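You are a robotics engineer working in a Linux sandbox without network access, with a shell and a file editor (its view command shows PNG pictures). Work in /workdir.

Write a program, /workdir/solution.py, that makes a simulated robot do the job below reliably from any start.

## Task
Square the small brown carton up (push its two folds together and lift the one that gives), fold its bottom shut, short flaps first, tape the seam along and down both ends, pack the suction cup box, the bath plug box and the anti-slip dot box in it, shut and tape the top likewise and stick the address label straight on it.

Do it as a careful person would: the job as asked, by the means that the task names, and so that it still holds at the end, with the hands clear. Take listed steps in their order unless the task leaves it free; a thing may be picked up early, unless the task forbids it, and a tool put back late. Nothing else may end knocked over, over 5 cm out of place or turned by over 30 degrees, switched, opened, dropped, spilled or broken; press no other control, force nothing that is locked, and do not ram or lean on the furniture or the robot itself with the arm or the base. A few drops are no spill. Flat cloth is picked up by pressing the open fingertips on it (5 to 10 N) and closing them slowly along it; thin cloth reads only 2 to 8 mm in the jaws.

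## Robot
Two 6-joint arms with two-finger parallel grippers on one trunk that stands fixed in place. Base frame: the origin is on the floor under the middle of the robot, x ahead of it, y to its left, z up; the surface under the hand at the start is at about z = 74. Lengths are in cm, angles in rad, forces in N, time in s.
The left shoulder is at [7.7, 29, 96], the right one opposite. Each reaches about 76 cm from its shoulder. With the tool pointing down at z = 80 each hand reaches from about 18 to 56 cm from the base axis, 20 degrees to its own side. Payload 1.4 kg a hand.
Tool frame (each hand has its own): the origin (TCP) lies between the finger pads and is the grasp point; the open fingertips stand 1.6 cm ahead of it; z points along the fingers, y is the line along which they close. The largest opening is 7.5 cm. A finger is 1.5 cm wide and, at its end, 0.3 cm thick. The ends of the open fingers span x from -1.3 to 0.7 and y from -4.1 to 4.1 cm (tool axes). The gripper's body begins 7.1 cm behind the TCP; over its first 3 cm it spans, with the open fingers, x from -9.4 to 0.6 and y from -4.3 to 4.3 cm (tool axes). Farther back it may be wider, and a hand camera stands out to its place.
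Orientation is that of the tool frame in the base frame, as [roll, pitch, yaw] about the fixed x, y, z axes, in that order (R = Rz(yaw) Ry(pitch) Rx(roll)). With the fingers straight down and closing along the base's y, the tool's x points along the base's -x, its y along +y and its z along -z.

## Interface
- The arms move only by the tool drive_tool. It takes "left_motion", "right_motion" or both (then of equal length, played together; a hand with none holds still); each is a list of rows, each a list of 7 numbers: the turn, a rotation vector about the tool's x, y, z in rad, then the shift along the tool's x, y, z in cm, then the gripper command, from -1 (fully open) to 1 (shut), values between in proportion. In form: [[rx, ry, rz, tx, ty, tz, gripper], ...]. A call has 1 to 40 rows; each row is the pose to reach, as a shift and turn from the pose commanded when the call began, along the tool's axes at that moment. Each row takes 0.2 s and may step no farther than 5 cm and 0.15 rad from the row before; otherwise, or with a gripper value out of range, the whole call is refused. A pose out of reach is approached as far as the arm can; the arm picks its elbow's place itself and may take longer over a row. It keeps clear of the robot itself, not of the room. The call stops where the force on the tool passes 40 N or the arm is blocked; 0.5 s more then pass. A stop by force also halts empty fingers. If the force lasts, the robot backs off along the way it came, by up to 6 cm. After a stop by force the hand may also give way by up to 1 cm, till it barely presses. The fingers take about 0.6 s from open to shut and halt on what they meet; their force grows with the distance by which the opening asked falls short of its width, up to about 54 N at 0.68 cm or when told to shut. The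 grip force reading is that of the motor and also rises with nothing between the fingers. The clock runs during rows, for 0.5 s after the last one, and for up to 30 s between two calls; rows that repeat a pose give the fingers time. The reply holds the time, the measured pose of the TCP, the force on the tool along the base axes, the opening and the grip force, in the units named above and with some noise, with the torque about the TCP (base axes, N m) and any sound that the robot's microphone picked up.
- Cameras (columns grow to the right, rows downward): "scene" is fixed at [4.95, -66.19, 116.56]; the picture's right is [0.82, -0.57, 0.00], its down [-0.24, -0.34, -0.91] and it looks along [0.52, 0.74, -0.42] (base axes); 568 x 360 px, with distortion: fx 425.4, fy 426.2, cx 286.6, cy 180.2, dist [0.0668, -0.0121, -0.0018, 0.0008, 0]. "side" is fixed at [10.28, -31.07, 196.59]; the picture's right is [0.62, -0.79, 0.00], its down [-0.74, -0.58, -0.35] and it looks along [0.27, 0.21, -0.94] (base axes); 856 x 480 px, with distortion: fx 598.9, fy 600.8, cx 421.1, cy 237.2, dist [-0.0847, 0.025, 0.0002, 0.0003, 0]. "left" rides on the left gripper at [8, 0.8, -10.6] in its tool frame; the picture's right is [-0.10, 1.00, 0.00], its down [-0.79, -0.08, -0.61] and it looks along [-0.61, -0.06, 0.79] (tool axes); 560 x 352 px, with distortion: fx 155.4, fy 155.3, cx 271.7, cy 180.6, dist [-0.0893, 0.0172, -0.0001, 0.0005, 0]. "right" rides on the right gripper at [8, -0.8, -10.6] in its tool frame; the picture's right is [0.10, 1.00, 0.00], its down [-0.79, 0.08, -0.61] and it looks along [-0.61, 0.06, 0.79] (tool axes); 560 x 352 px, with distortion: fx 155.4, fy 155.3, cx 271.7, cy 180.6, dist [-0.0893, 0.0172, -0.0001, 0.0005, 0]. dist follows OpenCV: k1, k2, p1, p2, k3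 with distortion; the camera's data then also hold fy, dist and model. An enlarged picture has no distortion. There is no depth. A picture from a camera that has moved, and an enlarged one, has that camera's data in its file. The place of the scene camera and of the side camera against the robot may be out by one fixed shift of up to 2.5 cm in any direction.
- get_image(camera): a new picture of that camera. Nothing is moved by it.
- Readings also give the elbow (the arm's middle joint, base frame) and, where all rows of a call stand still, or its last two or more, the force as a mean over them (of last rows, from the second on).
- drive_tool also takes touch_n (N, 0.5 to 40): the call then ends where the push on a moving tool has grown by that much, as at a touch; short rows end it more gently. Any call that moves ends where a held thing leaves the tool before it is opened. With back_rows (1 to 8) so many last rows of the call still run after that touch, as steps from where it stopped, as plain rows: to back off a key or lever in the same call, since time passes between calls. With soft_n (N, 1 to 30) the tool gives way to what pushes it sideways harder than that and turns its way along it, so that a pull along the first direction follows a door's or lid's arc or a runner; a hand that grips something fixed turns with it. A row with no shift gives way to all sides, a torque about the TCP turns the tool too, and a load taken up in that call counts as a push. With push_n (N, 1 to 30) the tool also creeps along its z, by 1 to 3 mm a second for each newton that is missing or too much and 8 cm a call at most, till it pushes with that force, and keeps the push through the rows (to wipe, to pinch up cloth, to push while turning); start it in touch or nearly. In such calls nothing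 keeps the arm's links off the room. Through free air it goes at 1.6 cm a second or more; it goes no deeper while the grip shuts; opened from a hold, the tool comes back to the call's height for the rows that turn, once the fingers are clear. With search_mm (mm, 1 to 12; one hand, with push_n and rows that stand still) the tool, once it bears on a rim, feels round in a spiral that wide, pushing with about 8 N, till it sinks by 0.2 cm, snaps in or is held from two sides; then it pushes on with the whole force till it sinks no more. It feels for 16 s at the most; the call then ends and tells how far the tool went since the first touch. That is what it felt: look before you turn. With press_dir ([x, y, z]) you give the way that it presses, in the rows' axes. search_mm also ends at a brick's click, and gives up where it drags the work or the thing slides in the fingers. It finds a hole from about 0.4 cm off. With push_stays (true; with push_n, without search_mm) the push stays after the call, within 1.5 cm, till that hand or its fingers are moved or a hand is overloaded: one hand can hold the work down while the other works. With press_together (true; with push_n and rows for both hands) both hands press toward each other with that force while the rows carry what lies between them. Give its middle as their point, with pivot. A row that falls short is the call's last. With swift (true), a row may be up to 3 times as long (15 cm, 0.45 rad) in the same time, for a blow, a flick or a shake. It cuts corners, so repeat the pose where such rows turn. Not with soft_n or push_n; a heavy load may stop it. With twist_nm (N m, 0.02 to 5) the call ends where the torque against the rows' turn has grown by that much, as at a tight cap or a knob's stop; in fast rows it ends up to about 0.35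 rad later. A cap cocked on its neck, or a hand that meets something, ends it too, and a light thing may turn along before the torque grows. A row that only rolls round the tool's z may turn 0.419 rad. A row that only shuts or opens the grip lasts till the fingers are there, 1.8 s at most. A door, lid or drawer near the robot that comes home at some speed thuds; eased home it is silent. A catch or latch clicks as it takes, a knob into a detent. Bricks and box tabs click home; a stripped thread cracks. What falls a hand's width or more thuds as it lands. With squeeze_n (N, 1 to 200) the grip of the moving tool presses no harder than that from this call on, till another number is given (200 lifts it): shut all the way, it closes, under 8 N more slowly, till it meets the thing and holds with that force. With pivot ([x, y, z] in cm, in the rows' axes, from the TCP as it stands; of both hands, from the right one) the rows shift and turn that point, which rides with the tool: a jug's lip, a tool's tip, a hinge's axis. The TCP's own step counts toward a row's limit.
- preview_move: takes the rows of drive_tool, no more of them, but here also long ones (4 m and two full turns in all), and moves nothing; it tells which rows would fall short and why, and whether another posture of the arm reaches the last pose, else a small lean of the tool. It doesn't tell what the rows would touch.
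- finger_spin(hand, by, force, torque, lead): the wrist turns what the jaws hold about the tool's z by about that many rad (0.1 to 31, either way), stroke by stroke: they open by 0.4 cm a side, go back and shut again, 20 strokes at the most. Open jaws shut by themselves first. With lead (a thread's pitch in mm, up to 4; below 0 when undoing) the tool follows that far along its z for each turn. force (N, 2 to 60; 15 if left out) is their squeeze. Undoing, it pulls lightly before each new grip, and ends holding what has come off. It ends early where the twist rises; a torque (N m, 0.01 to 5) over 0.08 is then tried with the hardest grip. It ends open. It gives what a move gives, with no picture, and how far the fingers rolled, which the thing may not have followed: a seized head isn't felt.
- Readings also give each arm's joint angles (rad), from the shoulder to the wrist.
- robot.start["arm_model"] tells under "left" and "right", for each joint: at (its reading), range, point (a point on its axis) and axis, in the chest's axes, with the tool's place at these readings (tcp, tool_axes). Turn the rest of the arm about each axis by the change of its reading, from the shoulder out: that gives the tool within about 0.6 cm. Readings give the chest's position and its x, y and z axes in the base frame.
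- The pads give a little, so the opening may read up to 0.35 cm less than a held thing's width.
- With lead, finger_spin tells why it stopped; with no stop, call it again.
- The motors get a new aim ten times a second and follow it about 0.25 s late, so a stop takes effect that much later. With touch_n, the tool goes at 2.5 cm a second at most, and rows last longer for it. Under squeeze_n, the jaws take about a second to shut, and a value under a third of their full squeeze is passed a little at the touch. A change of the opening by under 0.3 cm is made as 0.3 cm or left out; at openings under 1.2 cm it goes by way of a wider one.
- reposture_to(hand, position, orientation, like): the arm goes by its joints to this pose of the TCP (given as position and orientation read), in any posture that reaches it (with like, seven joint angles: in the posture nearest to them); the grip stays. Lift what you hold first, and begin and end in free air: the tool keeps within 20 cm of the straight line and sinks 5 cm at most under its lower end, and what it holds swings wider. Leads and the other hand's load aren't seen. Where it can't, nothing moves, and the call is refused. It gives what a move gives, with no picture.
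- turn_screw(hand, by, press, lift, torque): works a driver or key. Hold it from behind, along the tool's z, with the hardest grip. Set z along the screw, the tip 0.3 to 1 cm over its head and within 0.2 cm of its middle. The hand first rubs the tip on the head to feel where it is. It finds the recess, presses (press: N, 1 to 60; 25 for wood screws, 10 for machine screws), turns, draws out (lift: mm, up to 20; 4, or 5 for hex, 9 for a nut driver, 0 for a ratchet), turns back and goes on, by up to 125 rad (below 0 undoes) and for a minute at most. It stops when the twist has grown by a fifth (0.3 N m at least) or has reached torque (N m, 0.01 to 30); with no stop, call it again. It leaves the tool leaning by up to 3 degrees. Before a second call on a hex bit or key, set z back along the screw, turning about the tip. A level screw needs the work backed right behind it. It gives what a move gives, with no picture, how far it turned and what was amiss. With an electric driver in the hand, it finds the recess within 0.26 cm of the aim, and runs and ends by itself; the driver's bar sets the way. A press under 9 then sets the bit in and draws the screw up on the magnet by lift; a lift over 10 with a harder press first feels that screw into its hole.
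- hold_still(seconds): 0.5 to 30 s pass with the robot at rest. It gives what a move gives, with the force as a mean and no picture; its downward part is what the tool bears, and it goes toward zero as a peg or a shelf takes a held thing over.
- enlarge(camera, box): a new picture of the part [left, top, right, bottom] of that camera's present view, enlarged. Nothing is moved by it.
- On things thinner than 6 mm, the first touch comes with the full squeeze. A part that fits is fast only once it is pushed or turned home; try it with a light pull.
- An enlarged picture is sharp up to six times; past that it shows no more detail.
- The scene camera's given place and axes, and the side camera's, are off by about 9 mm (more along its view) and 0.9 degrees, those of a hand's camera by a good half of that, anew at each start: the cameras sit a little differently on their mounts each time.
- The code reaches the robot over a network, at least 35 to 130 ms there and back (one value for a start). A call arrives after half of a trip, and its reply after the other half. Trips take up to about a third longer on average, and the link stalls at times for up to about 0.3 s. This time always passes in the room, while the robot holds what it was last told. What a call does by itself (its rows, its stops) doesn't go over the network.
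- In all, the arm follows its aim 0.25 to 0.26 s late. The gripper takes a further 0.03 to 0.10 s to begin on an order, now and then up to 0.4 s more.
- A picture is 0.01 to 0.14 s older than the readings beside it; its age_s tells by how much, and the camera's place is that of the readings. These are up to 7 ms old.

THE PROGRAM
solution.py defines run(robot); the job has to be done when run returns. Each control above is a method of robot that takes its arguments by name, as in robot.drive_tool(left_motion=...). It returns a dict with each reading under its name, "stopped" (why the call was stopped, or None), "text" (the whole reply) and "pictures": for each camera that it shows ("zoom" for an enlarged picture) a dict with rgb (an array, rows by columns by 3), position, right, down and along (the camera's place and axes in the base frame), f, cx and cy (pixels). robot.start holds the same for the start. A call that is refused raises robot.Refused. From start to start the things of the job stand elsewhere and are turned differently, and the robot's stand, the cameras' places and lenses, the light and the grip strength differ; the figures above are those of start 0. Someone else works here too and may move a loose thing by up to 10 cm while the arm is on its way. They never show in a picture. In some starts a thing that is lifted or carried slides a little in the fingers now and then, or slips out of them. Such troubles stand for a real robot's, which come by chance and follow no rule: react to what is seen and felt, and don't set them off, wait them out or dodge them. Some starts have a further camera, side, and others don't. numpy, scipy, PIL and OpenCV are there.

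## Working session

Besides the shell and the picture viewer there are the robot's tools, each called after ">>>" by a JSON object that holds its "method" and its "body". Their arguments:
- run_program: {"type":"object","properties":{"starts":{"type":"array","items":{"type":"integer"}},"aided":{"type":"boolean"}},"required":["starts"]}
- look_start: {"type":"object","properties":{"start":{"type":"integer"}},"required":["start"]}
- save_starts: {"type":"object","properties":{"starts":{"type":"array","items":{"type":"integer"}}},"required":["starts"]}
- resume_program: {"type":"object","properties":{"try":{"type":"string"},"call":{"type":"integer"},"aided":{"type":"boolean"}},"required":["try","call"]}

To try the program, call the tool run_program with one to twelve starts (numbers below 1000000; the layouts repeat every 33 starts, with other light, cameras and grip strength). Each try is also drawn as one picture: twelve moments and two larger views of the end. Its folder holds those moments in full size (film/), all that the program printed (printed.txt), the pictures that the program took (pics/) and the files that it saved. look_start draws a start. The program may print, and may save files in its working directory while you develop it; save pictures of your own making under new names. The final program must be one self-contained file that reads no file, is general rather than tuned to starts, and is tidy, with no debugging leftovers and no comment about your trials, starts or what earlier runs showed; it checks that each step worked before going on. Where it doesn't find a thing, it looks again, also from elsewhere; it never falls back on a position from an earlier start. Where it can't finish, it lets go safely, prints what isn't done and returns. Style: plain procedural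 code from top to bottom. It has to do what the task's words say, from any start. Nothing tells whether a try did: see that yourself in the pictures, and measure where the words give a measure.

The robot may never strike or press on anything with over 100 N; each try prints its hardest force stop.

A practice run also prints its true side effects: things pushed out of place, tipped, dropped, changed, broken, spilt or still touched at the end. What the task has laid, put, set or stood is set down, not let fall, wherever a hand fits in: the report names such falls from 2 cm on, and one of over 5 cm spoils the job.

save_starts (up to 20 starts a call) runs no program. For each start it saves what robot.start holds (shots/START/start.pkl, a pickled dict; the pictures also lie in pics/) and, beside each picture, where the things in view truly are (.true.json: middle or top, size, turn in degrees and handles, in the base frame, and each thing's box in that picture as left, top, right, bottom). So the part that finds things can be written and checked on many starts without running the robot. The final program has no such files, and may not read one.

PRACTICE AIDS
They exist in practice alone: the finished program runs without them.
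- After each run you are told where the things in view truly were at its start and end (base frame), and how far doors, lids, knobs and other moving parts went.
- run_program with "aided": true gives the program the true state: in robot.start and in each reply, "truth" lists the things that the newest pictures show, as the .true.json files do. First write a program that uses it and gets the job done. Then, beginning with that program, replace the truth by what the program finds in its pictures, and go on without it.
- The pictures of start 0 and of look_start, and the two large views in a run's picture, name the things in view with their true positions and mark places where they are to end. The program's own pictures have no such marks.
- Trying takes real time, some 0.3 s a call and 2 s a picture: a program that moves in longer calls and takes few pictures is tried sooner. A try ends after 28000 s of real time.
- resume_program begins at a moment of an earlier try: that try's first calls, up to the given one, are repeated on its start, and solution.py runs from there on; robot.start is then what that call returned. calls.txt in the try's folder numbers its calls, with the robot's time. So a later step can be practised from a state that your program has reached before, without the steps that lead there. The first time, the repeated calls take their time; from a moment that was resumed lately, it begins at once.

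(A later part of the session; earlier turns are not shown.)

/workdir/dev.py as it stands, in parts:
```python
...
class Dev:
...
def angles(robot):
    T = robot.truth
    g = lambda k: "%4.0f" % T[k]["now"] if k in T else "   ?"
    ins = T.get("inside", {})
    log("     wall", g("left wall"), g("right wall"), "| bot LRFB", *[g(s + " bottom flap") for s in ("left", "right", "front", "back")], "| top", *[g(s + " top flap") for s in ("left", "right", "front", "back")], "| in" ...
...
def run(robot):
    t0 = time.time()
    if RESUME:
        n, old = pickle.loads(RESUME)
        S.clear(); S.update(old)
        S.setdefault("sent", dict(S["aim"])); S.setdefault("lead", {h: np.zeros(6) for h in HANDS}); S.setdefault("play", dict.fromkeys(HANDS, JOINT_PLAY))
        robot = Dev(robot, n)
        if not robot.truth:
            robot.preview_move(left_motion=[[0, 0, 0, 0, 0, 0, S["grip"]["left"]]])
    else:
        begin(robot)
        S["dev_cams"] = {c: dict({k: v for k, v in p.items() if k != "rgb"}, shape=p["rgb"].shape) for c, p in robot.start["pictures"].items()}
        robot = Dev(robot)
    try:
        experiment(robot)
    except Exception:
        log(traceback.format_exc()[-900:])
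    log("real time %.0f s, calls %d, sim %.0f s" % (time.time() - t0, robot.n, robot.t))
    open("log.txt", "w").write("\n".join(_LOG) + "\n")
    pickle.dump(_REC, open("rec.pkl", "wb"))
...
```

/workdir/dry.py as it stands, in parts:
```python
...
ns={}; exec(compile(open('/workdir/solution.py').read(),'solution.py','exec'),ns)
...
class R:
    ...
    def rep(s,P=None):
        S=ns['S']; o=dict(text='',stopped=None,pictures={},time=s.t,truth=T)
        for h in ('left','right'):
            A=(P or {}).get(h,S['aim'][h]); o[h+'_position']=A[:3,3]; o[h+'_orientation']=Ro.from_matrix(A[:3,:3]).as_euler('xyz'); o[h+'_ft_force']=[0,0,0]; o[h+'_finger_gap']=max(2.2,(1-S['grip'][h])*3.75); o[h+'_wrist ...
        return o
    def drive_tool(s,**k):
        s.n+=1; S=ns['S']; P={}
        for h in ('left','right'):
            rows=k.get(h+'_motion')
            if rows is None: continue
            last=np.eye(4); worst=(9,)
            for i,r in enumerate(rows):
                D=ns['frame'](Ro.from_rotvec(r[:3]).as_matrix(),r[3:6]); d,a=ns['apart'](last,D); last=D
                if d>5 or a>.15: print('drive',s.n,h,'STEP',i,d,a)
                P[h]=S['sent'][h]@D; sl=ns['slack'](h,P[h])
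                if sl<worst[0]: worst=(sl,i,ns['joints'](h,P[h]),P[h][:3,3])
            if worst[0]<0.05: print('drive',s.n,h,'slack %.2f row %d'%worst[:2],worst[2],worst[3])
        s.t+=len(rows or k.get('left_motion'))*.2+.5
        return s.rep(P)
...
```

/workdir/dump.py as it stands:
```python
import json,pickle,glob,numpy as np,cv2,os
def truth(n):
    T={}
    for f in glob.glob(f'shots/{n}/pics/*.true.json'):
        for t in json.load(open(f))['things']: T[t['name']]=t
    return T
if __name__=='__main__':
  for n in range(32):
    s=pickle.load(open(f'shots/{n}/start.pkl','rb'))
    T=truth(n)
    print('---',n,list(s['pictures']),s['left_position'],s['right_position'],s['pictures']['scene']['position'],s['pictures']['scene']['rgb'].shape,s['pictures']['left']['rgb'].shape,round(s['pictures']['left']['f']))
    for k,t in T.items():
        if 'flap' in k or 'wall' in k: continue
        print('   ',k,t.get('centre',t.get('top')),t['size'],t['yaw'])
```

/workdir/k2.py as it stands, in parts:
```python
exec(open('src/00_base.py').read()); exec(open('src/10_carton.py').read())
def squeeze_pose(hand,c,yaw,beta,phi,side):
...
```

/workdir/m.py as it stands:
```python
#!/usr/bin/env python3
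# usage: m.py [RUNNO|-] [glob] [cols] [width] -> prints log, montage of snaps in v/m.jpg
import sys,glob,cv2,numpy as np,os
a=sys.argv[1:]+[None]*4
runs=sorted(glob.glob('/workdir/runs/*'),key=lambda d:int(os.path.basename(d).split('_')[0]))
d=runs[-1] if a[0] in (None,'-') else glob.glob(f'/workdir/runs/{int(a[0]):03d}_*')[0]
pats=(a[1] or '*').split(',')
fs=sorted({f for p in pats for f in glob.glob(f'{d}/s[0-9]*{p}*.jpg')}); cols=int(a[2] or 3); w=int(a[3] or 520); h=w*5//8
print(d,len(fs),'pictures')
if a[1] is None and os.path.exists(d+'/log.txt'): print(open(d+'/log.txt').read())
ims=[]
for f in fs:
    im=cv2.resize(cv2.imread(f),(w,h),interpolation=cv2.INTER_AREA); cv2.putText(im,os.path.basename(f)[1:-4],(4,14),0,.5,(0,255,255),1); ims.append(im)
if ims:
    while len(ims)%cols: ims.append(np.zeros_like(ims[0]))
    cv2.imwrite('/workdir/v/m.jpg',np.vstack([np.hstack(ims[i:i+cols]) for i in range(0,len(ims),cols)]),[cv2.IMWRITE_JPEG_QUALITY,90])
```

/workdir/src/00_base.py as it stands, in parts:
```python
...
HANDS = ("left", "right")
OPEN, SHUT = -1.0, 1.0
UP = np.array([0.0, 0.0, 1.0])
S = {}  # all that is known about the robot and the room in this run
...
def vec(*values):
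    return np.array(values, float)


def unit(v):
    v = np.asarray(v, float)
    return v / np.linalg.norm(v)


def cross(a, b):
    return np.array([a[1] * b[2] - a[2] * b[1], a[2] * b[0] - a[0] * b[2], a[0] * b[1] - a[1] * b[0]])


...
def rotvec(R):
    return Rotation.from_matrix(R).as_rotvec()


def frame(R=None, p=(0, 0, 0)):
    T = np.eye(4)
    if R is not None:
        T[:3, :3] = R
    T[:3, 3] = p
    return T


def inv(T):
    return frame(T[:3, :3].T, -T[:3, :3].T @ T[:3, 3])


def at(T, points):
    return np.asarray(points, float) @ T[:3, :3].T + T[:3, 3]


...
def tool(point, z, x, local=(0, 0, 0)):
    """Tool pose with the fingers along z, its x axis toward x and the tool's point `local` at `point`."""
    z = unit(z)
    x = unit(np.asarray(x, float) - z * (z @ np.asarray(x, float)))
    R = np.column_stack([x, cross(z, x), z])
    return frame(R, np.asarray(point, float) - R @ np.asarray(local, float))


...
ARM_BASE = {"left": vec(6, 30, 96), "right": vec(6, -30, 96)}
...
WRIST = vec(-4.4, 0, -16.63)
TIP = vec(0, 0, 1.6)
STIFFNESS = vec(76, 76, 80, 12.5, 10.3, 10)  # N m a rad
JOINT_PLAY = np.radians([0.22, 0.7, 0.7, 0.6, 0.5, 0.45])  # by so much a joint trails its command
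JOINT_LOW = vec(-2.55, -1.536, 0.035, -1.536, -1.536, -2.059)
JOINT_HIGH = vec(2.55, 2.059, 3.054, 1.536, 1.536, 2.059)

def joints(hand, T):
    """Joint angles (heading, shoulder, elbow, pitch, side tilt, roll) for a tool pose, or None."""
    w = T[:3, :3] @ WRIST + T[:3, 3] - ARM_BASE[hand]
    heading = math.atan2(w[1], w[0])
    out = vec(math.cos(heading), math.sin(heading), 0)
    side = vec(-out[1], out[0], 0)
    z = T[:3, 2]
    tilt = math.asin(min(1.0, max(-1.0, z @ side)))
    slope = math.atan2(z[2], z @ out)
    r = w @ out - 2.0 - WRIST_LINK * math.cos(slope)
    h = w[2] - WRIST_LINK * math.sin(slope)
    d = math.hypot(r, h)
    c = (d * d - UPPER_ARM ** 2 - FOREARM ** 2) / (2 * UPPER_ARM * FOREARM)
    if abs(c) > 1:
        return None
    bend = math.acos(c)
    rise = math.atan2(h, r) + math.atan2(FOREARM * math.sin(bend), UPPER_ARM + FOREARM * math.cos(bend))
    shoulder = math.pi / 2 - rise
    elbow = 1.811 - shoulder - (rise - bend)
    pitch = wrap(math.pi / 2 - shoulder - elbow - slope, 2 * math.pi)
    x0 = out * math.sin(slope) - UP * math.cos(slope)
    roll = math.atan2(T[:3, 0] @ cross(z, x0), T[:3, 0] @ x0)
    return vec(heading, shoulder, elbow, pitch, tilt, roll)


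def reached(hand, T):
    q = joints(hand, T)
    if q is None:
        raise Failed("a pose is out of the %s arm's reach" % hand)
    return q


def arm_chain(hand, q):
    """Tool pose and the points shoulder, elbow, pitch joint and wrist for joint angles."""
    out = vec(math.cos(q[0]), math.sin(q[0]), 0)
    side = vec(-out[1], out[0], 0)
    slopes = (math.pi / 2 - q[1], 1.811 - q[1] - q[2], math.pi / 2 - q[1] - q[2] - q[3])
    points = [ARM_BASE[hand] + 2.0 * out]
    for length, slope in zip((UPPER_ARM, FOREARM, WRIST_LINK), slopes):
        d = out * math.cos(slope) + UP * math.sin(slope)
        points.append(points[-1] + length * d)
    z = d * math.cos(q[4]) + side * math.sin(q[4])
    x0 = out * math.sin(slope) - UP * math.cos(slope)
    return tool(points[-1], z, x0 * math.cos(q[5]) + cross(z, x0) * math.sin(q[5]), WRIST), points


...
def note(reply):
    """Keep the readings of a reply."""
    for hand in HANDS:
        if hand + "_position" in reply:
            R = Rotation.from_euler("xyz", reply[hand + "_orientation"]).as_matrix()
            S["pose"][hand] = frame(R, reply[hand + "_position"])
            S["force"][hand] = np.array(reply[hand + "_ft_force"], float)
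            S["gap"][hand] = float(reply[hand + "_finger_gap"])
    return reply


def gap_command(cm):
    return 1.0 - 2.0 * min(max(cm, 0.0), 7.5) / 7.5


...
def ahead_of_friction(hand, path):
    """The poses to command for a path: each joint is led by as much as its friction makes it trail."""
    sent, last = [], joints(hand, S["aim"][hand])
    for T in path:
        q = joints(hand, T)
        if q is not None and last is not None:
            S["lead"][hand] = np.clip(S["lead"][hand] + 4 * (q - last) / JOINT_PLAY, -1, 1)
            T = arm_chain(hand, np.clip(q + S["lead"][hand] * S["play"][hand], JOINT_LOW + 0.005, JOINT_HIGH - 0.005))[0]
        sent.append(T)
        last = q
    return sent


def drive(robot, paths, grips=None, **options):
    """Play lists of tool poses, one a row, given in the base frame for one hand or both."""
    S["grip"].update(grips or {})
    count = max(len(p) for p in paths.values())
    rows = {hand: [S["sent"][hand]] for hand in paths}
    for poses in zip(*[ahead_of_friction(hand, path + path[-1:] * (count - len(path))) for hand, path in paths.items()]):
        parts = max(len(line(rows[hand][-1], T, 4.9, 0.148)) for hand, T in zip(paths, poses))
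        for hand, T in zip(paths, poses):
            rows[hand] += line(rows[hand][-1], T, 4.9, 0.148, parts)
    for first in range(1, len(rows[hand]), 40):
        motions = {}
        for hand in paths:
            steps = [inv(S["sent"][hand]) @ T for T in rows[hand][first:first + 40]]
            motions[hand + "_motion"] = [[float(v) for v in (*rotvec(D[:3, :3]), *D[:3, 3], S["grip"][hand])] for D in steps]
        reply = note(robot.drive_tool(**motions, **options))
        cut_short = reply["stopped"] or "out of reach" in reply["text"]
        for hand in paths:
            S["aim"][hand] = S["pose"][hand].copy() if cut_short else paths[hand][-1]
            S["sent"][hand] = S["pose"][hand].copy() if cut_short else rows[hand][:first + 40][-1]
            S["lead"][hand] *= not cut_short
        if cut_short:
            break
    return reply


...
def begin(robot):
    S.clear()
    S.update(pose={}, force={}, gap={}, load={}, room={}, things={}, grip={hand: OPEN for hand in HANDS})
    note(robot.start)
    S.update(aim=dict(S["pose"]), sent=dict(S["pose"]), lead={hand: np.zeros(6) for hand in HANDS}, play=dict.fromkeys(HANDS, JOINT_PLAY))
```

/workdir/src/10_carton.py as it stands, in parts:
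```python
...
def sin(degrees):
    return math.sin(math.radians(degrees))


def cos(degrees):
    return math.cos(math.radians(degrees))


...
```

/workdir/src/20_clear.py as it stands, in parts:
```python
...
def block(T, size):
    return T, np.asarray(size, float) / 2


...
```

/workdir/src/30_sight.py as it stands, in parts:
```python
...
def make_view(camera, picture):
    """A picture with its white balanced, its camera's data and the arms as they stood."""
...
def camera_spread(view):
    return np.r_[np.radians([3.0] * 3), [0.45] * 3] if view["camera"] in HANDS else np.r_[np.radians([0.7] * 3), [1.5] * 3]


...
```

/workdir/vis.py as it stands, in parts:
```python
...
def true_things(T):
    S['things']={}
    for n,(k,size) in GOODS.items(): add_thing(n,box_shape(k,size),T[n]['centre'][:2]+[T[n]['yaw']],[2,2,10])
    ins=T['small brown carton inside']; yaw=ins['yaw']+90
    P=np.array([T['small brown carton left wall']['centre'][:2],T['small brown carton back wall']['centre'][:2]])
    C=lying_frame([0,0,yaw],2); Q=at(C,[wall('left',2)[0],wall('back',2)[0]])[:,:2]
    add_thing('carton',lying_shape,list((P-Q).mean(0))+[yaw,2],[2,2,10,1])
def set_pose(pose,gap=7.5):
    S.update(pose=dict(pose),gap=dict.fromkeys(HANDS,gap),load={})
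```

View /workdir/v/m.jpg

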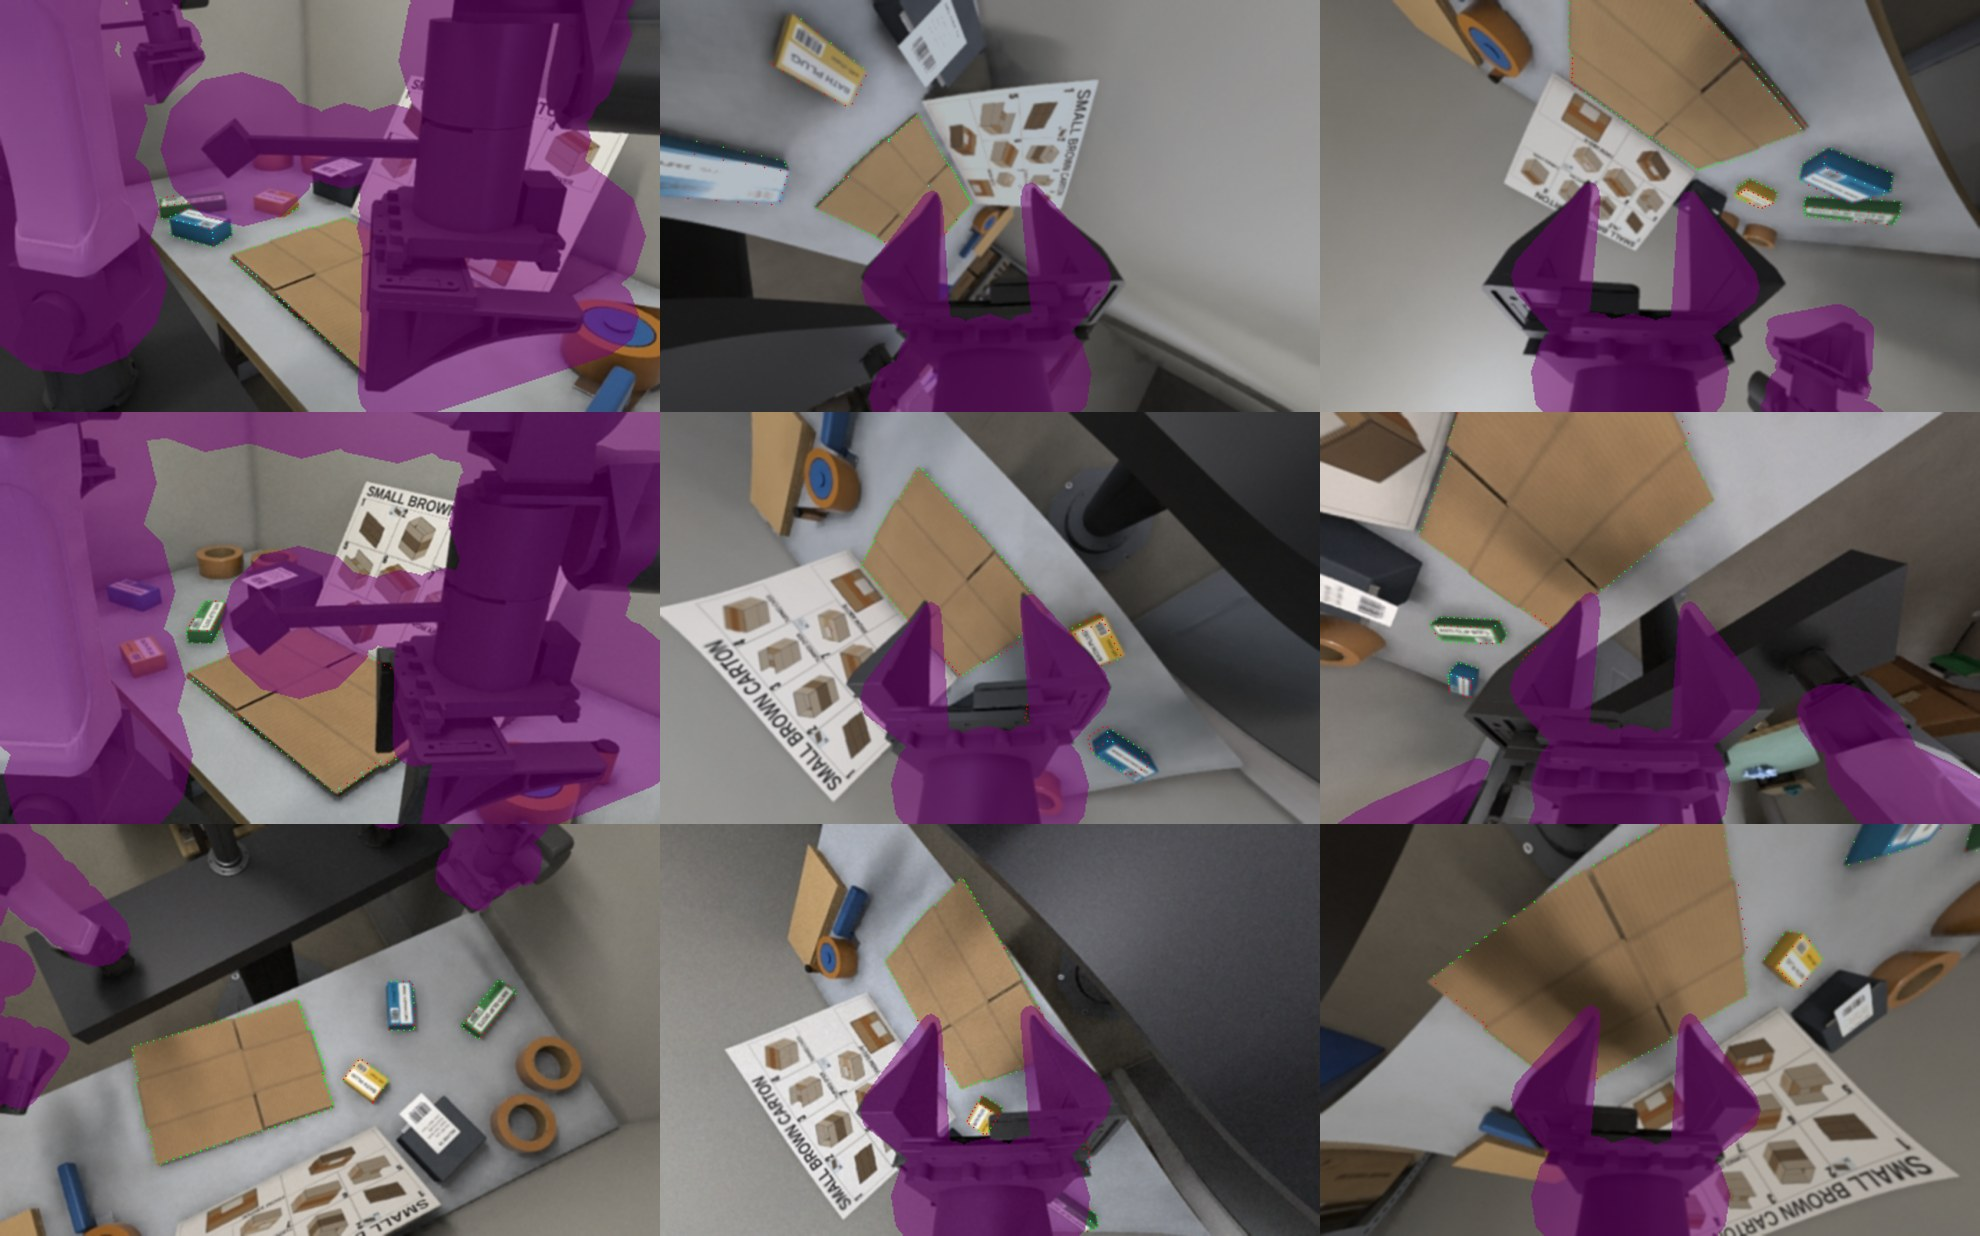

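```bash
cd /workdir && cat a.py && cat > k13.py <<'E'
from vis import *
import time
out={}
_inv=np.linalg.inv; last={}
def inv2(M): last['N']=M; return _inv(M)
np.linalg.inv=inv2
for st in (0,8,13):
    shots=pickle.load(open(f'runs/038_start{st}/shots.pkl','rb')); true_things(truth(st)); names=list(S['things'])
    for i,(cam,c,th,pose,aim,lead) in enumerate(shots):
        if cam not in HANDS: continue
        set_pose(pose); v=make_view(cam,c); q=fit([v],names,(20,14,9,6,4,3,3),still=names)
        v['spread']=camera_spread(v)*5; q=fit([v],names,(3,3,3),still=names)
        out[st,i]=dict(cam=cam,pose=pose[cam],T=v['T'],error=v['error'],N=last['N'],q=q['carton'],lead=lead[cam],aim=aim[cam])
pickle.dump(out,open('v/kin.pkl','wb'))
E
python3 k13.py && cat > k14.py <<'E'
from a import *
D=pickle.load(open('v/kin.pkl','rb'))
def jac(hand,T):
    q=joints(hand,T); T0=arm_chain(hand,q)[0]; J=np.zeros((6,6))
    for i in range(6):
        U=arm_chain(hand,q+1e-4*np.eye(6)[i])[0]; J[:3,i]=rotvec(U[:3,:3]@T0[:3,:3].T)/1e-4; J[3:,i]=(U[:3,3]-T0[:3,3])/1e-4
    return q,J
def mount(d):
    R=d['T'][:3,:3]; M=np.zeros((6,6)); r=d['pose'][:3,3]-d['T'][:3,3]
    for i in range(3):
        M[:3,i]=R[:,i]; M[3:,i]=np.cross(R[:,i],r); M[3:,3+i]=R[:,i]
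    return M
def grav(hand,q):
    def U(q):
        T,P=arm_chain(hand,q); return (1.5*(P[0]+P[1])[2]/2+1.0*(P[1]+P[2])[2]/2+0.4*P[3][2]+0.7*at(T,(-3,0,-10))[2])*9.81/100
    return np.array([-(U(q+1e-4*np.eye(6)[i])-U(q))/1e-4 for i in range(6)])
for model in ('none','off','off+mount','off+mount+grav','off+mount+sign','off+mount+lead','off+mount+grav+lead','off+mount+base','off+mount+scale'):
    print('==',model); tot=[]
    for st in (0,8,13):
        for hand in HANDS:
            A=[];b=[];W=[]
            for (s,i),d in D.items():
                if s!=st or d['cam']!=hand or d['q'][0]<0.7: continue
                q,J=jac(hand,d['pose']); cols=[np.zeros((6,1))]; sp=[1]
                if 'off' in model: cols.append(J); sp+=[.05]*6
                if 'mount' in model: cols.append(mount(d)); sp+=[.007]*3+[.35]*3
                if 'grav' in model: cols.append(J*grav(hand,q)); sp+=list(1/STIFFNESS)
                if 'sign' in model: cols.append(J*np.tanh(grav(hand,q)/.1)); sp+=[.02]*6
                if 'lead' in model: cols.append(J*d['lead']); sp+=[.02]*6
                if 'base' in model: cols.append(np.vstack([np.zeros((3,3)),np.eye(3)])); sp+=[.5]*3
                if 'scale' in model: cols.append(J*q); sp+=[.02]*6
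                A.append(np.hstack(cols)); b.append(d['error']); W.append(d['N'])
            ex=np.diag(np.r_[np.radians([.2]*3),[.1]*3]**2); Wi=[np.linalg.inv(np.linalg.inv(w)+ex) for w in W]
            def solve(keep):
                N=np.diag(np.array(sp)**-2.)+sum(A[k].T@Wi[k]@A[k] for k in keep); return np.linalg.solve(N,sum(A[k].T@Wi[k]@b[k] for k in keep))
            x=solve(range(len(A))); r=np.array([b[k]-A[k]@solve([j for j in range(len(A)) if j!=k]) for k in range(len(A))])
            chi=np.median([e@w@e for e,w in zip(r,Wi)]); tot.append(chi)
            if model in ('off+mount','off+mount+grav+lead'): print(st,hand,len(A),'chi %.1f'%chi,'rot %.2f pos %.2f'%(np.degrees(np.median(np.linalg.norm(r[:,:3],axis=1))),np.median(np.linalg.norm(r[:,3:],axis=1))),np.degrees(x[1:7]).round(1),np.degrees(x[7:10]).round(1),x[10:13].round(1),(x[13:19]*STIFFNESS).round(1) if len(x)>13 else '',np.degrees(x[19:]).round(1))
    print('   ',np.round(tot,1))
E
python3 k14.py
```

```text
# analysis helper: from a import *; for n,r,C,th,fl,P,aim in calls(32,53,60)
import glob,pickle
for _f in sorted(glob.glob('/workdir/src/*.py')): exec(open(_f).read())
exec(open('/workdir/dev.py').read())
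class _R: pass
def calls(run,a,b):
    d=glob.glob(f'/workdir/runs/{run:03d}_*')[0]
    for n,name,kw,r,aim in pickle.load(open(d+'/rec.pkl','rb')):
        if a<=n<=b and 'truth' in r and 'left_position' in r:
            o=_R(); o.truth={t["name"].replace("small brown carton ", ""): t for t in r["truth"]}
            P={h:frame(Rotation.from_euler('xyz',r[h+'_orientation']).as_matrix(),r[h+'_position']) for h in HANDS}
            yield (n,r,*true_carton(o),P,aim)
== none
    [399.   49.2 271.8 248.4  69.7 213.6]
== off
    [50.1 26.2 48.4 31.9  8.5 36.7]
== off+mount
0 left 13 chi 29.7 rot 1.17 pos 0.75 [-0.7 -1.1  2.4 -4.8 -1.4  0.2] [-0.1 -0.5 -0.4] [-0.   0.3 -1.2]  []
0 right 15 chi 10.0 rot 0.71 pos 0.33 [-0.1  0.4 -0.1  0.3 -0.7 -0.7] [0.  0.2 0.1] [-0.   0.3  0.7]  []
8 left 13 chi 37.6 rot 0.83 pos 0.71 [ 1.1  2.9 -4.2  5.8 -0.4  1.7] [-0.6  0.3  0.1] [0.3 0.2 0. ]  []
8 right 13 chi 8.8 rot 0.76 pos 0.27 [-0.6  0.9 -0.7  1.2 -0.2  2.3] [-0.1  0.3  0.1] [ 0.4 -0.3  0.8]  []
13 left 14 chi 6.0 rot 0.62 pos 0.34 [ 0.   0.   0.8 -1.1 -0.4 -1.9] [-0.  -0.1 -0. ] [-0.1  0.  -0.4]  []
13 right 15 chi 15.7 rot 0.88 pos 0.47 [ 0.1  0.3 -0.9  1.7 -1.4 -1.3] [-0.  -0.1 -0.1] [ 0.  -0.5 -0.5]  []
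    [29.7 10.  37.6  8.8  6.  15.7]
== off+mount+grav
    [24.5  9.4 25.4  8.2  6.1 15.8]
== off+mount+sign
    [25.1  9.8 23.8  8.7  6.9 13.7]
== off+mount+lead
    [38.9  7.2 24.9  5.9  5.2 12.4]
== off+mount+grav+lead
0 left 13 chi 34.3 rot 1.20 pos 0.57 [-0.7 -4.3  4.2 -5.1 -1.3  0.3] [ 0.1 -0.7 -0.6] [ 0.   0.2 -0.8] [ 0.   0.3 -0.2  0.   0.2  1. ] [-0.1 -0.1 -0.2 -0.1 -0.1 -0. ]
0 right 15 chi 8.2 rot 0.60 pos 0.32 [-0.   0.7 -1.4  0.4 -0.9 -0.6] [-0.2  0.2  0.1] [-0.   0.4  0.6] [ 0.   0.   0.3  0.1 -0.1  0.1] [-0.3 -0.1 -0.1 -0.1 -0.1 -0. ]
8 left 13 chi 35.9 rot 1.25 pos 0.64 [ 1.   3.8 -4.   5.7 -0.4  1.6] [-0.6  0.3  0.2] [ 0.3 -0.   0. ] [ 0.  -0.1 -0.3  0.4 -0.  -0.1] [-0.3 -0.1 -0.1 -0.1 -0.3 -0.1]
8 right 13 chi 6.4 rot 0.65 pos 0.28 [-0.6  0.4 -0.3  1.4 -0.3  2.3] [-0.2  0.3  0.2] [ 0.4 -0.3  0.8] [ 0.   0.1 -0.3  0.2 -0.   0.2] [-0.2 -0.2 -0.1 -0.  -0.1 -0.1]
13 left 14 chi 5.1 rot 0.59 pos 0.33 [ 0.1 -1.2  0.7 -1.1 -0.6 -1.8] [ 0.1 -0.1 -0.1] [-0.1 -0.2 -0.2] [ 0.   0.1  0.   0.2  0.2 -0.3] [-0.1  0.   0.   0.1 -0.1 -0.2]
13 right 15 chi 9.1 rot 0.67 pos 0.36 [ 0.3  1.  -1.8  1.4 -1.4 -1.2] [-0.2 -0.1 -0.1] [ 0.1 -0.4 -0.6] [ 0.  -0.1  0.4  0.1 -0.3 -0.3] [-0.4  0.   0.  -0.1 -0.1  0.1]
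    [34.3  8.2 35.9  6.4  5.1  9.1]
== off+mount+base
    [ 8.7  6.4 14.9  6.8  5.2  6.6]
== off+mount+scale
    [27.6  7.2 28.3 10.1  7.  12.5]
```

```bash
cd /workdir && cat > k15.py <<'E'
exec(open('k14.py').read().split("for model in")[0])
def feats(model,hand,d):
    q,J=jac(hand,d['pose']); cols=[]; sp=[]; R=d['pose'][:3,:3]; Z=np.zeros((3,3)); I=np.eye(3)
    Jr=J*np.array([1,1,1,0,0,0])[:,None]; Jp=J-Jr
    for m in model.split('+'):
        if m=='off': cols.append(J); sp+=[.05]*6
        if m=='offr': cols.append(Jr); sp+=[.05]*6
        if m=='offp': cols.append(Jp); sp+=[.01]*6
        if m=='mount': cols.append(mount(d)); sp+=[.006]*3+[.3]*3
        if m=='grav': cols.append(J*grav(hand,q)); sp+=list(.3/STIFFNESS)
        if m=='lead': cols.append(J*d['lead']); sp+=[.003]*6
        if m=='base': cols.append(np.vstack([Z,I])); sp+=[1]*3
        if m=='brot': cols.append(np.vstack([I,np.cross(I,d['pose'][:3,3]-ARM_BASE[hand]).T])); sp+=[.02]*3
        if m=='wrot': cols.append(np.vstack([I,Z])); sp+=[.04]*3
        if m=='trot': cols.append(np.vstack([R,Z])); sp+=[.04]*3
        if m=='tpos': cols.append(np.vstack([Z,R])); sp+=[1]*3
        if m=='len':
            P=arm_chain(hand,q)[1]; cols.append(np.array([np.r_[0,0,0,unit(P[i+1]-P[i])] for i in range(3)]).T); sp+=[.5]*3
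        if m=='sin': cols+=[J*np.sin(q),J*np.cos(q)]; sp+=[.015]*12
    return np.hstack(cols),np.array(sp)
import sys
for model in sys.argv[1:]:
    tot=[];rr=[];pp=[]
    for st in (0,8,13):
        for hand in HANDS:
            A=[];b=[];W=[]
            for (s,i),d in D.items():
                if s!=st or d['cam']!=hand or d['q'][0]<0.7: continue
                a,sp=feats(model.rstrip('!'),hand,d); A.append(a); b.append(d['error']); W.append(d['N'])
            ex=np.diag(np.r_[np.radians([.2]*3),[.1]*3]**2); Wi=[np.linalg.inv(np.linalg.inv(w)+ex) for w in W]
            def solve(keep):
                N=np.diag(sp**-2.)+sum(A[k].T@Wi[k]@A[k] for k in keep); return np.linalg.solve(N,sum(A[k].T@Wi[k]@b[k] for k in keep))
            x=solve(range(len(A))); r=np.array([b[k]-A[k]@solve([j for j in range(len(A)) if j!=k]) for k in range(len(A))])
            tot.append(np.median([e@w@e for e,w in zip(r,Wi)])); rr.append(np.degrees(np.median(np.linalg.norm(r[:,:3],axis=1)))); pp.append(np.median(np.linalg.norm(r[:,3:],axis=1)))
            if model.endswith('!'): print('   ',st,hand,np.where(sp<.1,np.degrees(x),x).round(1))
    print('%-32s'%model,np.round(tot,1),'mean %.1f rot %.2f pos %.2f'%(np.mean(tot),np.mean(rr),np.mean(pp)))
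E
python3 k15.py off+mount+base! offr+mount offr+offp+mount! offr+offp+base+mount off+mount+base+lead off+mount+base+grav off+mount+base+brot off+mount+base+len off+mount+len off+mount+base+len+lead+grav offr+offp+base+mount+lead wrot+trot+base+mount off+mount+sin off+mount+base+tpos+lead
```

```text
    0 left [ 0.3  0.4 -0.6 -3.8 -1.2  1.2  0.1 -0.5 -0.3 -0.1  0.2 -0.6 -1.7  0.1  0.1]
    0 right [ 0.1 -0.1  1.2 -0.3 -0.7 -0.5 -0.1  0.1  0.1  0.   0.4  0.5  0.5  0.1  0.1]
    8 left [-0.   1.6 -2.8  6.3 -0.3  0.7 -0.8  0.2  0.1  0.3  0.4 -0.5  1.6  0.2 -0.7]
    8 right [-0.1  0.1  0.6  0.7 -0.1  2.8 -0.1  0.3  0.1  0.4 -0.1  0.6  0.6 -0.3 -0.1]
    13 left [ 0.2  0.4  1.  -1.8 -0.4 -1.7  0.  -0.  -0.  -0.1 -0.  -0.4 -0.3  0.   0.4]
    13 right [ 0.  -1.   1.6  0.7 -1.4 -1.4 -0.2 -0.  -0.  -0.  -0.2 -1.   1.   0.4 -0.1]
off+mount+base!                  [ 8.9  6.2 15.5  6.9  5.6  6.4] mean 8.2 rot 0.78 pos 0.34
offr+mount                       [48.9  7.  76.  19.6  7.3 18.5] mean 29.6 rot 0.83 pos 0.63
    0 left [ 0.2 -1.3 -1.3 -1.3 -1.4  1.1 -1.3  0.5 -0.3 -1.  -0.1 -0.   0.1 -0.4 -0.3 -0.1  0.5 -1.1]
    0 right [ 0.2  0.2  0.2  0.2 -1.  -0.4 -0.4  0.3  0.  -0.2  0.3 -0.  -0.2  0.2  0.1 -0.1  0.2  0.5]
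    8 left [ 0.7  1.6  1.6  1.6 -0.4  1.4  1.3  1.1 -0.8  1.9 -0.9  0.1 -0.7  0.3  0.1  0.4  0.1 -0. ]
    8 right [-0.   0.4  0.4  0.4 -0.2  2.9 -0.9  0.5 -0.1  0.6 -0.   0.2 -0.   0.3  0.1  0.5 -0.2  0.8]
    13 left [ 0.4 -0.1 -0.1 -0.1 -0.3 -1.6 -0.2  0.6  0.  -0.1 -0.  -0.1  0.1 -0.1 -0.  -0.3  0.1 -0.5]
    13 right [-0.   0.3  0.3  0.3 -1.6 -1.5 -0.  -0.5 -0.2  0.8 -0.5 -0.1 -0.1 -0.  -0.  -0.1 -0.5 -0.5]
offr+offp+mount!                 [30.8  6.2 29.6  8.8  4.6 12.4] mean 15.4 rot 0.72 pos 0.43
offr+offp+base+mount             [ 8.4  4.8 16.4  7.4  5.1  5.9] mean 8.0 rot 0.71 pos 0.33
off+mount+base+lead              [ 4.7  6.6 11.6  4.2  4.1  4.9] mean 6.0 rot 0.73 pos 0.31
off+mount+base+grav              [ 7.5  4.6 17.5  5.4  5.1  6.1] mean 7.7 rot 0.73 pos 0.31
off+mount+base+brot              [ 8.5  4.4 11.7  6.6  4.8  6.1] mean 7.0 rot 0.65 pos 0.32
off+mount+base+len               [ 7.9  5.3 14.2  7.4  6.7  6.9] mean 8.1 rot 0.74 pos 0.34
off+mount+len                    [16.5  8.9 18.2  9.6  6.1 12.5] mean 12.0 rot 0.80 pos 0.44
off+mount+base+len+lead+grav     [ 5.   5.  15.6  4.9  3.2  5.7] mean 6.6 rot 0.67 pos 0.32
offr+offp+base+mount+lead        [ 7.   4.3 16.7  4.1  5.5  3.6] mean 6.9 rot 0.70 pos 0.30
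wrot+trot+base+mount             [47.3  8.3 86.4 12.1  6.8 29.4] mean 31.7 rot 1.26 pos 0.51
off+mount+sin                    [31.8  8.1 21.3  9.8  6.4 11.8] mean 14.9 rot 0.90 pos 0.42
off+mount+base+tpos+lead         [ 5.3  6.5 11.7  3.3  4.1  4.7] mean 5.9 rot 0.73 pos 0.32
```

```bash
cd /workdir && python3 - <<'E'
s=open('k15.py').read()
s=s.replace("        if m=='offr'","""        if m=='offc': cols.append(J-J0[st,hand]*np.array([0,0,0,1,1,1])[:,None]); sp+=[.05]*6
        if m=='offm': cols.append(J-jac(hand,tool((38,20 if hand=='left' else -20,80),-UP,(-1,0,0)))[1]*np.array([0,0,0,1,1,1])[:,None]); sp+=[.05]*6
        if m=='sbase': cols.append(np.vstack([Z,I])); sp+=[.3]*3
        if m=='sign': cols.append(J*np.tanh(grav(hand,q)/.1)); sp+=[.004]*6
        if m=='lead1': cols.append((J@d['lead'])[:,None]); sp+=[.003]
        if m=='offr'""")
s=s.replace("import sys\n","""import sys
J0={}
for st in (0,8,13):
    s0=pickle.load(open(f'shots/{st}/start.pkl','rb'))
    for h in HANDS: J0[st,h]=jac(h,frame(Rotation.from_euler('xyz',s0[h+'_orientation']).as_matrix(),s0[h+'_position']))[1]
""")
open('k15.py','w').write(s)
E
python3 k15.py offc+mount offc+mount+sbase+lead1! offm+mount offm+mount+lead1 offm+mount+sbase+lead1! offm+mount+sbase+lead1+sign offm+mount+sbase+lead1+grav offm+mount+sbase+lead1+brot!
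```

```text
offc+mount                       [15.2 15.6 19.8 12.2  6.6 15.8] mean 14.2 rot 0.80 pos 0.48
    0 left [ 0.4  0.6 -0.7 -3.8 -1.3  1.3  0.  -0.4 -0.4 -0.2  0.1 -0.5 -0.2 -0.9 -0.  -0.2]
    0 right [ 0.1  0.   0.9 -0.2 -0.8 -0.4 -0.1  0.2  0.1 -0.   0.4  0.5  0.4 -0.3 -0.3 -0.1]
    8 left [ 0.   1.3 -3.5  7.  -0.3  0.7 -0.8  0.2  0.1  0.3  0.4 -0.5  0.1  0.6 -0.1 -0.2]
    8 right [-0.   0.6  0.4  0.6 -0.2  2.9 -0.1  0.3  0.1  0.3 -0.2  0.7  0.2 -0.4 -0.2 -0.1]
    13 left [ 0.2  0.7  1.  -1.9 -0.5 -1.7 -0.   0.  -0.  -0.1 -0.1 -0.3  0.1 -0.3 -0.2 -0.1]
    13 right [ 0.1 -0.8  1.8  0.4 -1.4 -1.4 -0.2 -0.  -0.1 -0.  -0.2 -1.   0.3 -0.4 -0.2 -0.1]
offc+mount+sbase+lead1!          [ 6.9  5.4 12.4  2.9  5.2  5.4] mean 6.4 rot 0.67 pos 0.33
offm+mount                       [10.   8.6 17.5  7.9  6.7 11. ] mean 10.3 rot 0.79 pos 0.39
offm+mount+lead1                 [ 7.7  8.  19.7  5.9  6.   9.7] mean 9.5 rot 0.71 pos 0.40
    0 left [ 0.4  0.6 -0.6 -4.  -1.3  1.3  0.  -0.4 -0.3 -0.1  0.1 -0.6 -0.  -0.4 -0.1 -0.2]
    0 right [ 0.1 -0.   1.  -0.2 -0.8 -0.5 -0.1  0.2  0.1 -0.   0.4  0.5 -0.  -0.3 -0.2 -0.1]
    8 left [ 0.   1.4 -3.2  6.6 -0.3  0.7 -0.8  0.2  0.1  0.4  0.3 -0.5  0.4  0.4 -0.2 -0.2]
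    8 right [ 0.   0.5  0.3  0.7 -0.1  2.9 -0.1  0.3  0.1  0.3 -0.2  0.7 -0.1 -0.4 -0.2 -0.1]
    13 left [ 0.2  0.7  0.8 -1.7 -0.5 -1.8 -0.  -0.   0.  -0.1 -0.1 -0.3 -0.3 -0.  -0.2 -0.1]
    13 right [ 0.1 -0.9  1.8  0.4 -1.4 -1.4 -0.2 -0.  -0.1 -0.  -0.2 -1.  -0.  -0.3  0.  -0.1]
offm+mount+sbase+lead1!          [ 7.   5.3 12.2  2.9  5.1  5.3] mean 6.3 rot 0.66 pos 0.32
offm+mount+sbase+lead1+sign      [ 6.4  5.7 13.   3.3  3.6  5.8] mean 6.3 rot 0.65 pos 0.31
offm+mount+sbase+lead1+grav      [ 5.7  5.1 16.1  4.1  3.8  6.5] mean 6.9 rot 0.62 pos 0.32
    0 left [ 0.9  0.9 -0.7 -4.  -1.1  1.4 -0.  -0.4 -0.2 -0.2  0.2 -0.6  0.  -0.1 -0.2 -0.2 -0.4  0.1 -0.4]
    0 right [ 0.4  0.3  0.8  0.  -0.6 -0.3 -0.2  0.1  0.1 -0.1  0.4  0.5 -0.2 -0.1 -0.6 -0.1 -0.3 -0.7 -0.2]
    8 left [-0.7  1.7 -3.3  6.6 -0.6  0.4 -0.7  0.2  0.   0.4  0.4 -0.4  0.1  0.1 -0.6 -0.1  0.4 -1.   0.6]
    8 right [ 0.3  0.2  0.4  0.8  0.1  2.9 -0.1  0.3  0.2  0.3 -0.2  0.7 -0.1 -0.1 -0.1 -0.1 -0.4 -0.1 -0.3]
    13 left [ 0.6  0.8  0.8 -1.7 -1.  -1.9  0.1 -0.1 -0.  -0.1 -0.1 -0.2 -0.4  0.1 -0.4 -0.1  0.4 -0.8 -0.3]
    13 right [ 0.4 -0.3  1.6  0.5 -1.3 -1.3 -0.2 -0.1 -0.1 -0.  -0.1 -1.  -0.4 -0.2 -0.5 -0.1  0.  -0.9 -0.3]
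offm+mount+sbase+lead1+brot!     [ 7.7  3.9 10.1  3.4  3.6  4.1] mean 5.5 rot 0.62 pos 0.29
```

```bash
cd /workdir && python3 - <<'E'
s=open('src/00_base.py').read()
s=s.replace('''def joints(hand, T):
    """Joint angles (heading, shoulder, elbow, pitch, side tilt, roll) for a tool pose, or None."""
    w = T[:3, :3] @ WRIST + T[:3, 3] - ARM_BASE[hand]
''','''def joints(hand, T, skew=None):
    """Joint readings (heading, shoulder, elbow, pitch, side tilt, roll) for a tool pose, or None.

    An arm's skew is what its joints truly stand at beyond their readings, and the shift of its base."""
    skew = S["skew"][hand] if skew is None else skew
    w = T[:3, :3] @ WRIST + T[:3, 3] - ARM_BASE[hand] - skew[6:]
''')
s=s.replace("    return vec(heading, shoulder, elbow, pitch, tilt, roll)\n","    return vec(heading, shoulder, elbow, pitch, tilt, roll) - skew[:6]\n")
s=s.replace('''def arm_chain(hand, q):
    """Tool pose and the points shoulder, elbow, pitch joint and wrist for joint angles."""
''','''def arm_chain(hand, q, skew=None):
    """Tool pose and the points shoulder, elbow, pitch joint and wrist for joint readings."""
    skew = S["skew"][hand] if skew is None else skew
    q = q + skew[:6]
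''')
s=s.replace("points = [ARM_BASE[hand] + 2.0 * out]","points = [ARM_BASE[hand] + skew[6:] + 2.0 * out]")
s=s.replace("TIP = vec(0, 0, 1.6)\n","TIP = vec(0, 0, 1.6)\nAS_READ = np.zeros(9)\n")
s=s.replace('''            S["pose"][hand] = frame(R, reply[hand + "_position"])
''','''            S["read"][hand] = frame(R, reply[hand + "_position"])
            q = joints(hand, S["read"][hand], AS_READ)
            S["pose"][hand] = S["read"][hand] if q is None else arm_chain(hand, q)[0]
''')
s=s.replace('''JOINT_LOW + 0.005, JOINT_HIGH - 0.005))[0]''','''JOINT_LOW + 0.005, JOINT_HIGH - 0.005), AS_READ)[0]''')
s=s.replace('''S["sent"][hand] = S["pose"][hand].copy() if cut_short''','''S["sent"][hand] = S["read"][hand].copy() if cut_short''')
s=s.replace('''    S.update(pose={}, force={}, gap={}, load={}, room={}, things={}, grip={hand: OPEN for hand in HANDS})
''','''    S.update(read={}, pose={}, force={}, gap={}, load={}, room={}, things={}, grip=dict.fromkeys(HANDS, OPEN), skew=dict.fromkeys(HANDS, AS_READ))
''')
s=s.replace('''sent=dict(S["pose"]), lead''','''sent=dict(S["read"]), lead''')
s=s.replace('''def gap_command(cm):''','''def skew_for(hand, offsets, shift):
    """The skew for joint offsets in degrees; with no further shift the readings hold in the middle of the arm's work."""
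    work = tool((38, ARM_BASE[hand][1] * 2 / 3, 80), -UP, (-1, 0, 0))
    skew = np.r_[np.radians(offsets), 0, 0, 0]
    skew[6:] = work[:3, 3] - arm_chain(hand, joints(hand, work, AS_READ), skew)[0][:3, 3] + shift
    return skew


def set_skew(hand, skew):
    for kept in (S["pose"], S["aim"]):
        kept[hand] = arm_chain(hand, reached(hand, kept[hand]), skew)[0]
    S["skew"][hand] = skew


def gap_command(cm):''')
open('src/00_base.py','w').write(s)

d=open('dev.py').read()
d=d.replace('''        robot = Dev(robot, n)
''','''        if "skew" not in S: S["skew"] = dict.fromkeys(HANDS, AS_READ); S["read"] = dict(S["pose"]); S.setdefault("things", {})
        robot = Dev(robot, n)
''')
d+='''def skew0():
    set_skew("left", skew_for("left", [0.4, 0.6, -0.6, -4.0, -1.3, 1.3], vec(0, -0.4, -0.1)))
    set_skew("right", skew_for("right", [0.1, 0, 1.0, -0.2, -0.8, -0.5], vec(0, -0.3, -0.2)))
    S["room"]["wall"] = [block(frame(None, (30, 56, 100)), (200, 20, 200))]
'''
open('dev.py','w').write(d)
s=open('dry.py').read()
s=s.replace("A=(P or {}).get(h,S['aim'][h])","A=(P or {}).get(h,S['sent'][h])").replace("sl=ns['slack'](h,P[h])","q=ns['joints'](h,P[h],ns['AS_READ']); sl=-1 if q is None else ns['slack'](h,ns['arm_chain'](h,q)[0])")
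open('dry.py','w').write(s)
s=open('a.py').read()
s=s.replace("class _R: pass","class _R: pass\nS['skew']=dict.fromkeys(HANDS,AS_READ)")
open('a.py','w').write(s)
E
cat runs/036_start0/log.txt | cut -c1-200; ./m.py 36 palm,shut 2 640
```

```text
      wall 87 | bot LRFB 101 102  -1  -1 | top  -0   0   1   ? | c [ 39.  -15.6  86.6] y [-0.55  0.84 -0.  ] z [-0. -0. -1.]
! long 0.52 {'left': (1, 50, -45), 'right': (-1, 45, 0)}
      push (0, 4.7, 0, 0) [ 0.5  0.3 -0.8] [-0.1 -0.  -0.4]
      wall 87 | bot LRFB  99  99   2   1 | top  -0   ?   1   0 | c [ 38.7 -15.7  86.7] y [-0.55  0.84  0.  ] z [ 0.  0. -1.]
      push (2, 4.7, 6, 0) [ 1.4  0.9 -1. ] [-0.4 -0.1 -0.4]
      wall 87 | bot LRFB  96  96  18  14 | top  -0   ?   0   0 | c [ 39.  -15.4  86.7] y [-0.55  0.84  0.  ] z [-0.  0. -1.]
      push (4.8, 4.7, 8, 2) [ 0.2 -0.7  1.1] [-0.2 -0.  -0.6]
      wall 87 | bot LRFB  96  95  49  26 | top  -0   ?   0   4 | c [ 39.2 -15.6  86.6] y [-0.53  0.85  0.  ] z [-0.  0. -1.]
      push (4.8, 2.5, 4, 7) [ 0.8 -0.5  1.5] [ 0.2 -0.2 -0.1]
      wall 87 | bot LRFB  91  93  67  17 | top  -0   ?   0   3 | c [ 39.1 -15.6  86.6] y [-0.53  0.85  0.  ] z [-0.  0. -1.]
      push (4.8, 0, 2, 11) [ 1.3 -0.4  3.8] [ 0.2 -0.1 -0.1]
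      wall 87 | bot LRFB  91  93  90  16 | top  -0   ?  -1   4 | c [ 39.2 -15.5  86.6] y [-0.52  0.85  0.  ] z [-0.  0. -1.]
#58 t129 shut L p[ 45.4 -11.8  93.4] e[ 3.2 -2.3 11.1] a15.7 F[-3  4 23] g7.4 R p[ 33.4 -19.1  90.3] e[3.8 1.4 4.4] a13.0 F[-3 -1 14] g6.6
   #60 drive_tool stopped in row 11 (left hand): the held thing left the tool; the commanded pose is now the measured one
      push (0, 6, 0, 0) [-2.6 -2.6 -1.5] [ 3.8  2.4 -3.4]
      wall 87 | bot LRFB  91  93  64  13 | top  -0   ?  -1   4 | c [ 39.2 -15.5  86.6] y [-0.52  0.85  0.  ] z [-0.  0. -1.]
      wall 87 | bot LRFB  91  93  64  13 | top  -0   ?  -1   4 | c [ 39.2 -15.5  86.6] y [-0.52  0.85  0.  ] z [-0.  0. -1.]
== checkpoint long call 60
      {'name': 'blue tape gun', 'centre': [47.3, -42.8, 76.9], 'size': [30.7, 12.5, 5.8], 'yaw': 49.0, 'tilt': 0, 'foot_top_z': [74.0, 79.8], 'handles': [[42.4, -51.0, 76.9]]}
      {'name': 'blue tape gun', 'centre': [47.7, -42.9, 81.9], 'size': [30.7, 12.5, 5.8], 'yaw': 49.0, 'tilt': 0, 'foot_top_z': [78.8, 84.9], 'handles': [[42.8, -51.1, 81.8]]}
== checkpoint gun call 72
! hold 1.20 (8, 30, 1)
Traceback (most recent call last):
  File "solution.py", line 883, in run
    experiment(robot)
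    ~~~~~~~~~~^^^^^^^
  File "solution.py", line 967, in experiment
    S["hold"] = hold_flaps(robot, B); state(robot, "held", ["left"])
                ~~~~~~~~~~^^^^^^^^^^
  File "solution.py", line 802, in hold_flaps
    travel(robot, "left", straddle(B, hold, 7), OPEN)
    ~~~~~~^^^^^^^^^^^^^^^^^^^^^^^^^^^^^^^^^^^^^^^^^^^
  File "solution.py", line 482, in travel
    way = route(hand, S["aim"][hand], goal, gap, room(*left_out))
  File "solution.py", line 463, in route
    raise Failed("the %s hand finds no free way" % hand)
<run_path>.Failed: the left hand finds no free way

real time 68 s, calls 72, sim 162 s
/workdir/runs/036_start0 2 pictures
```

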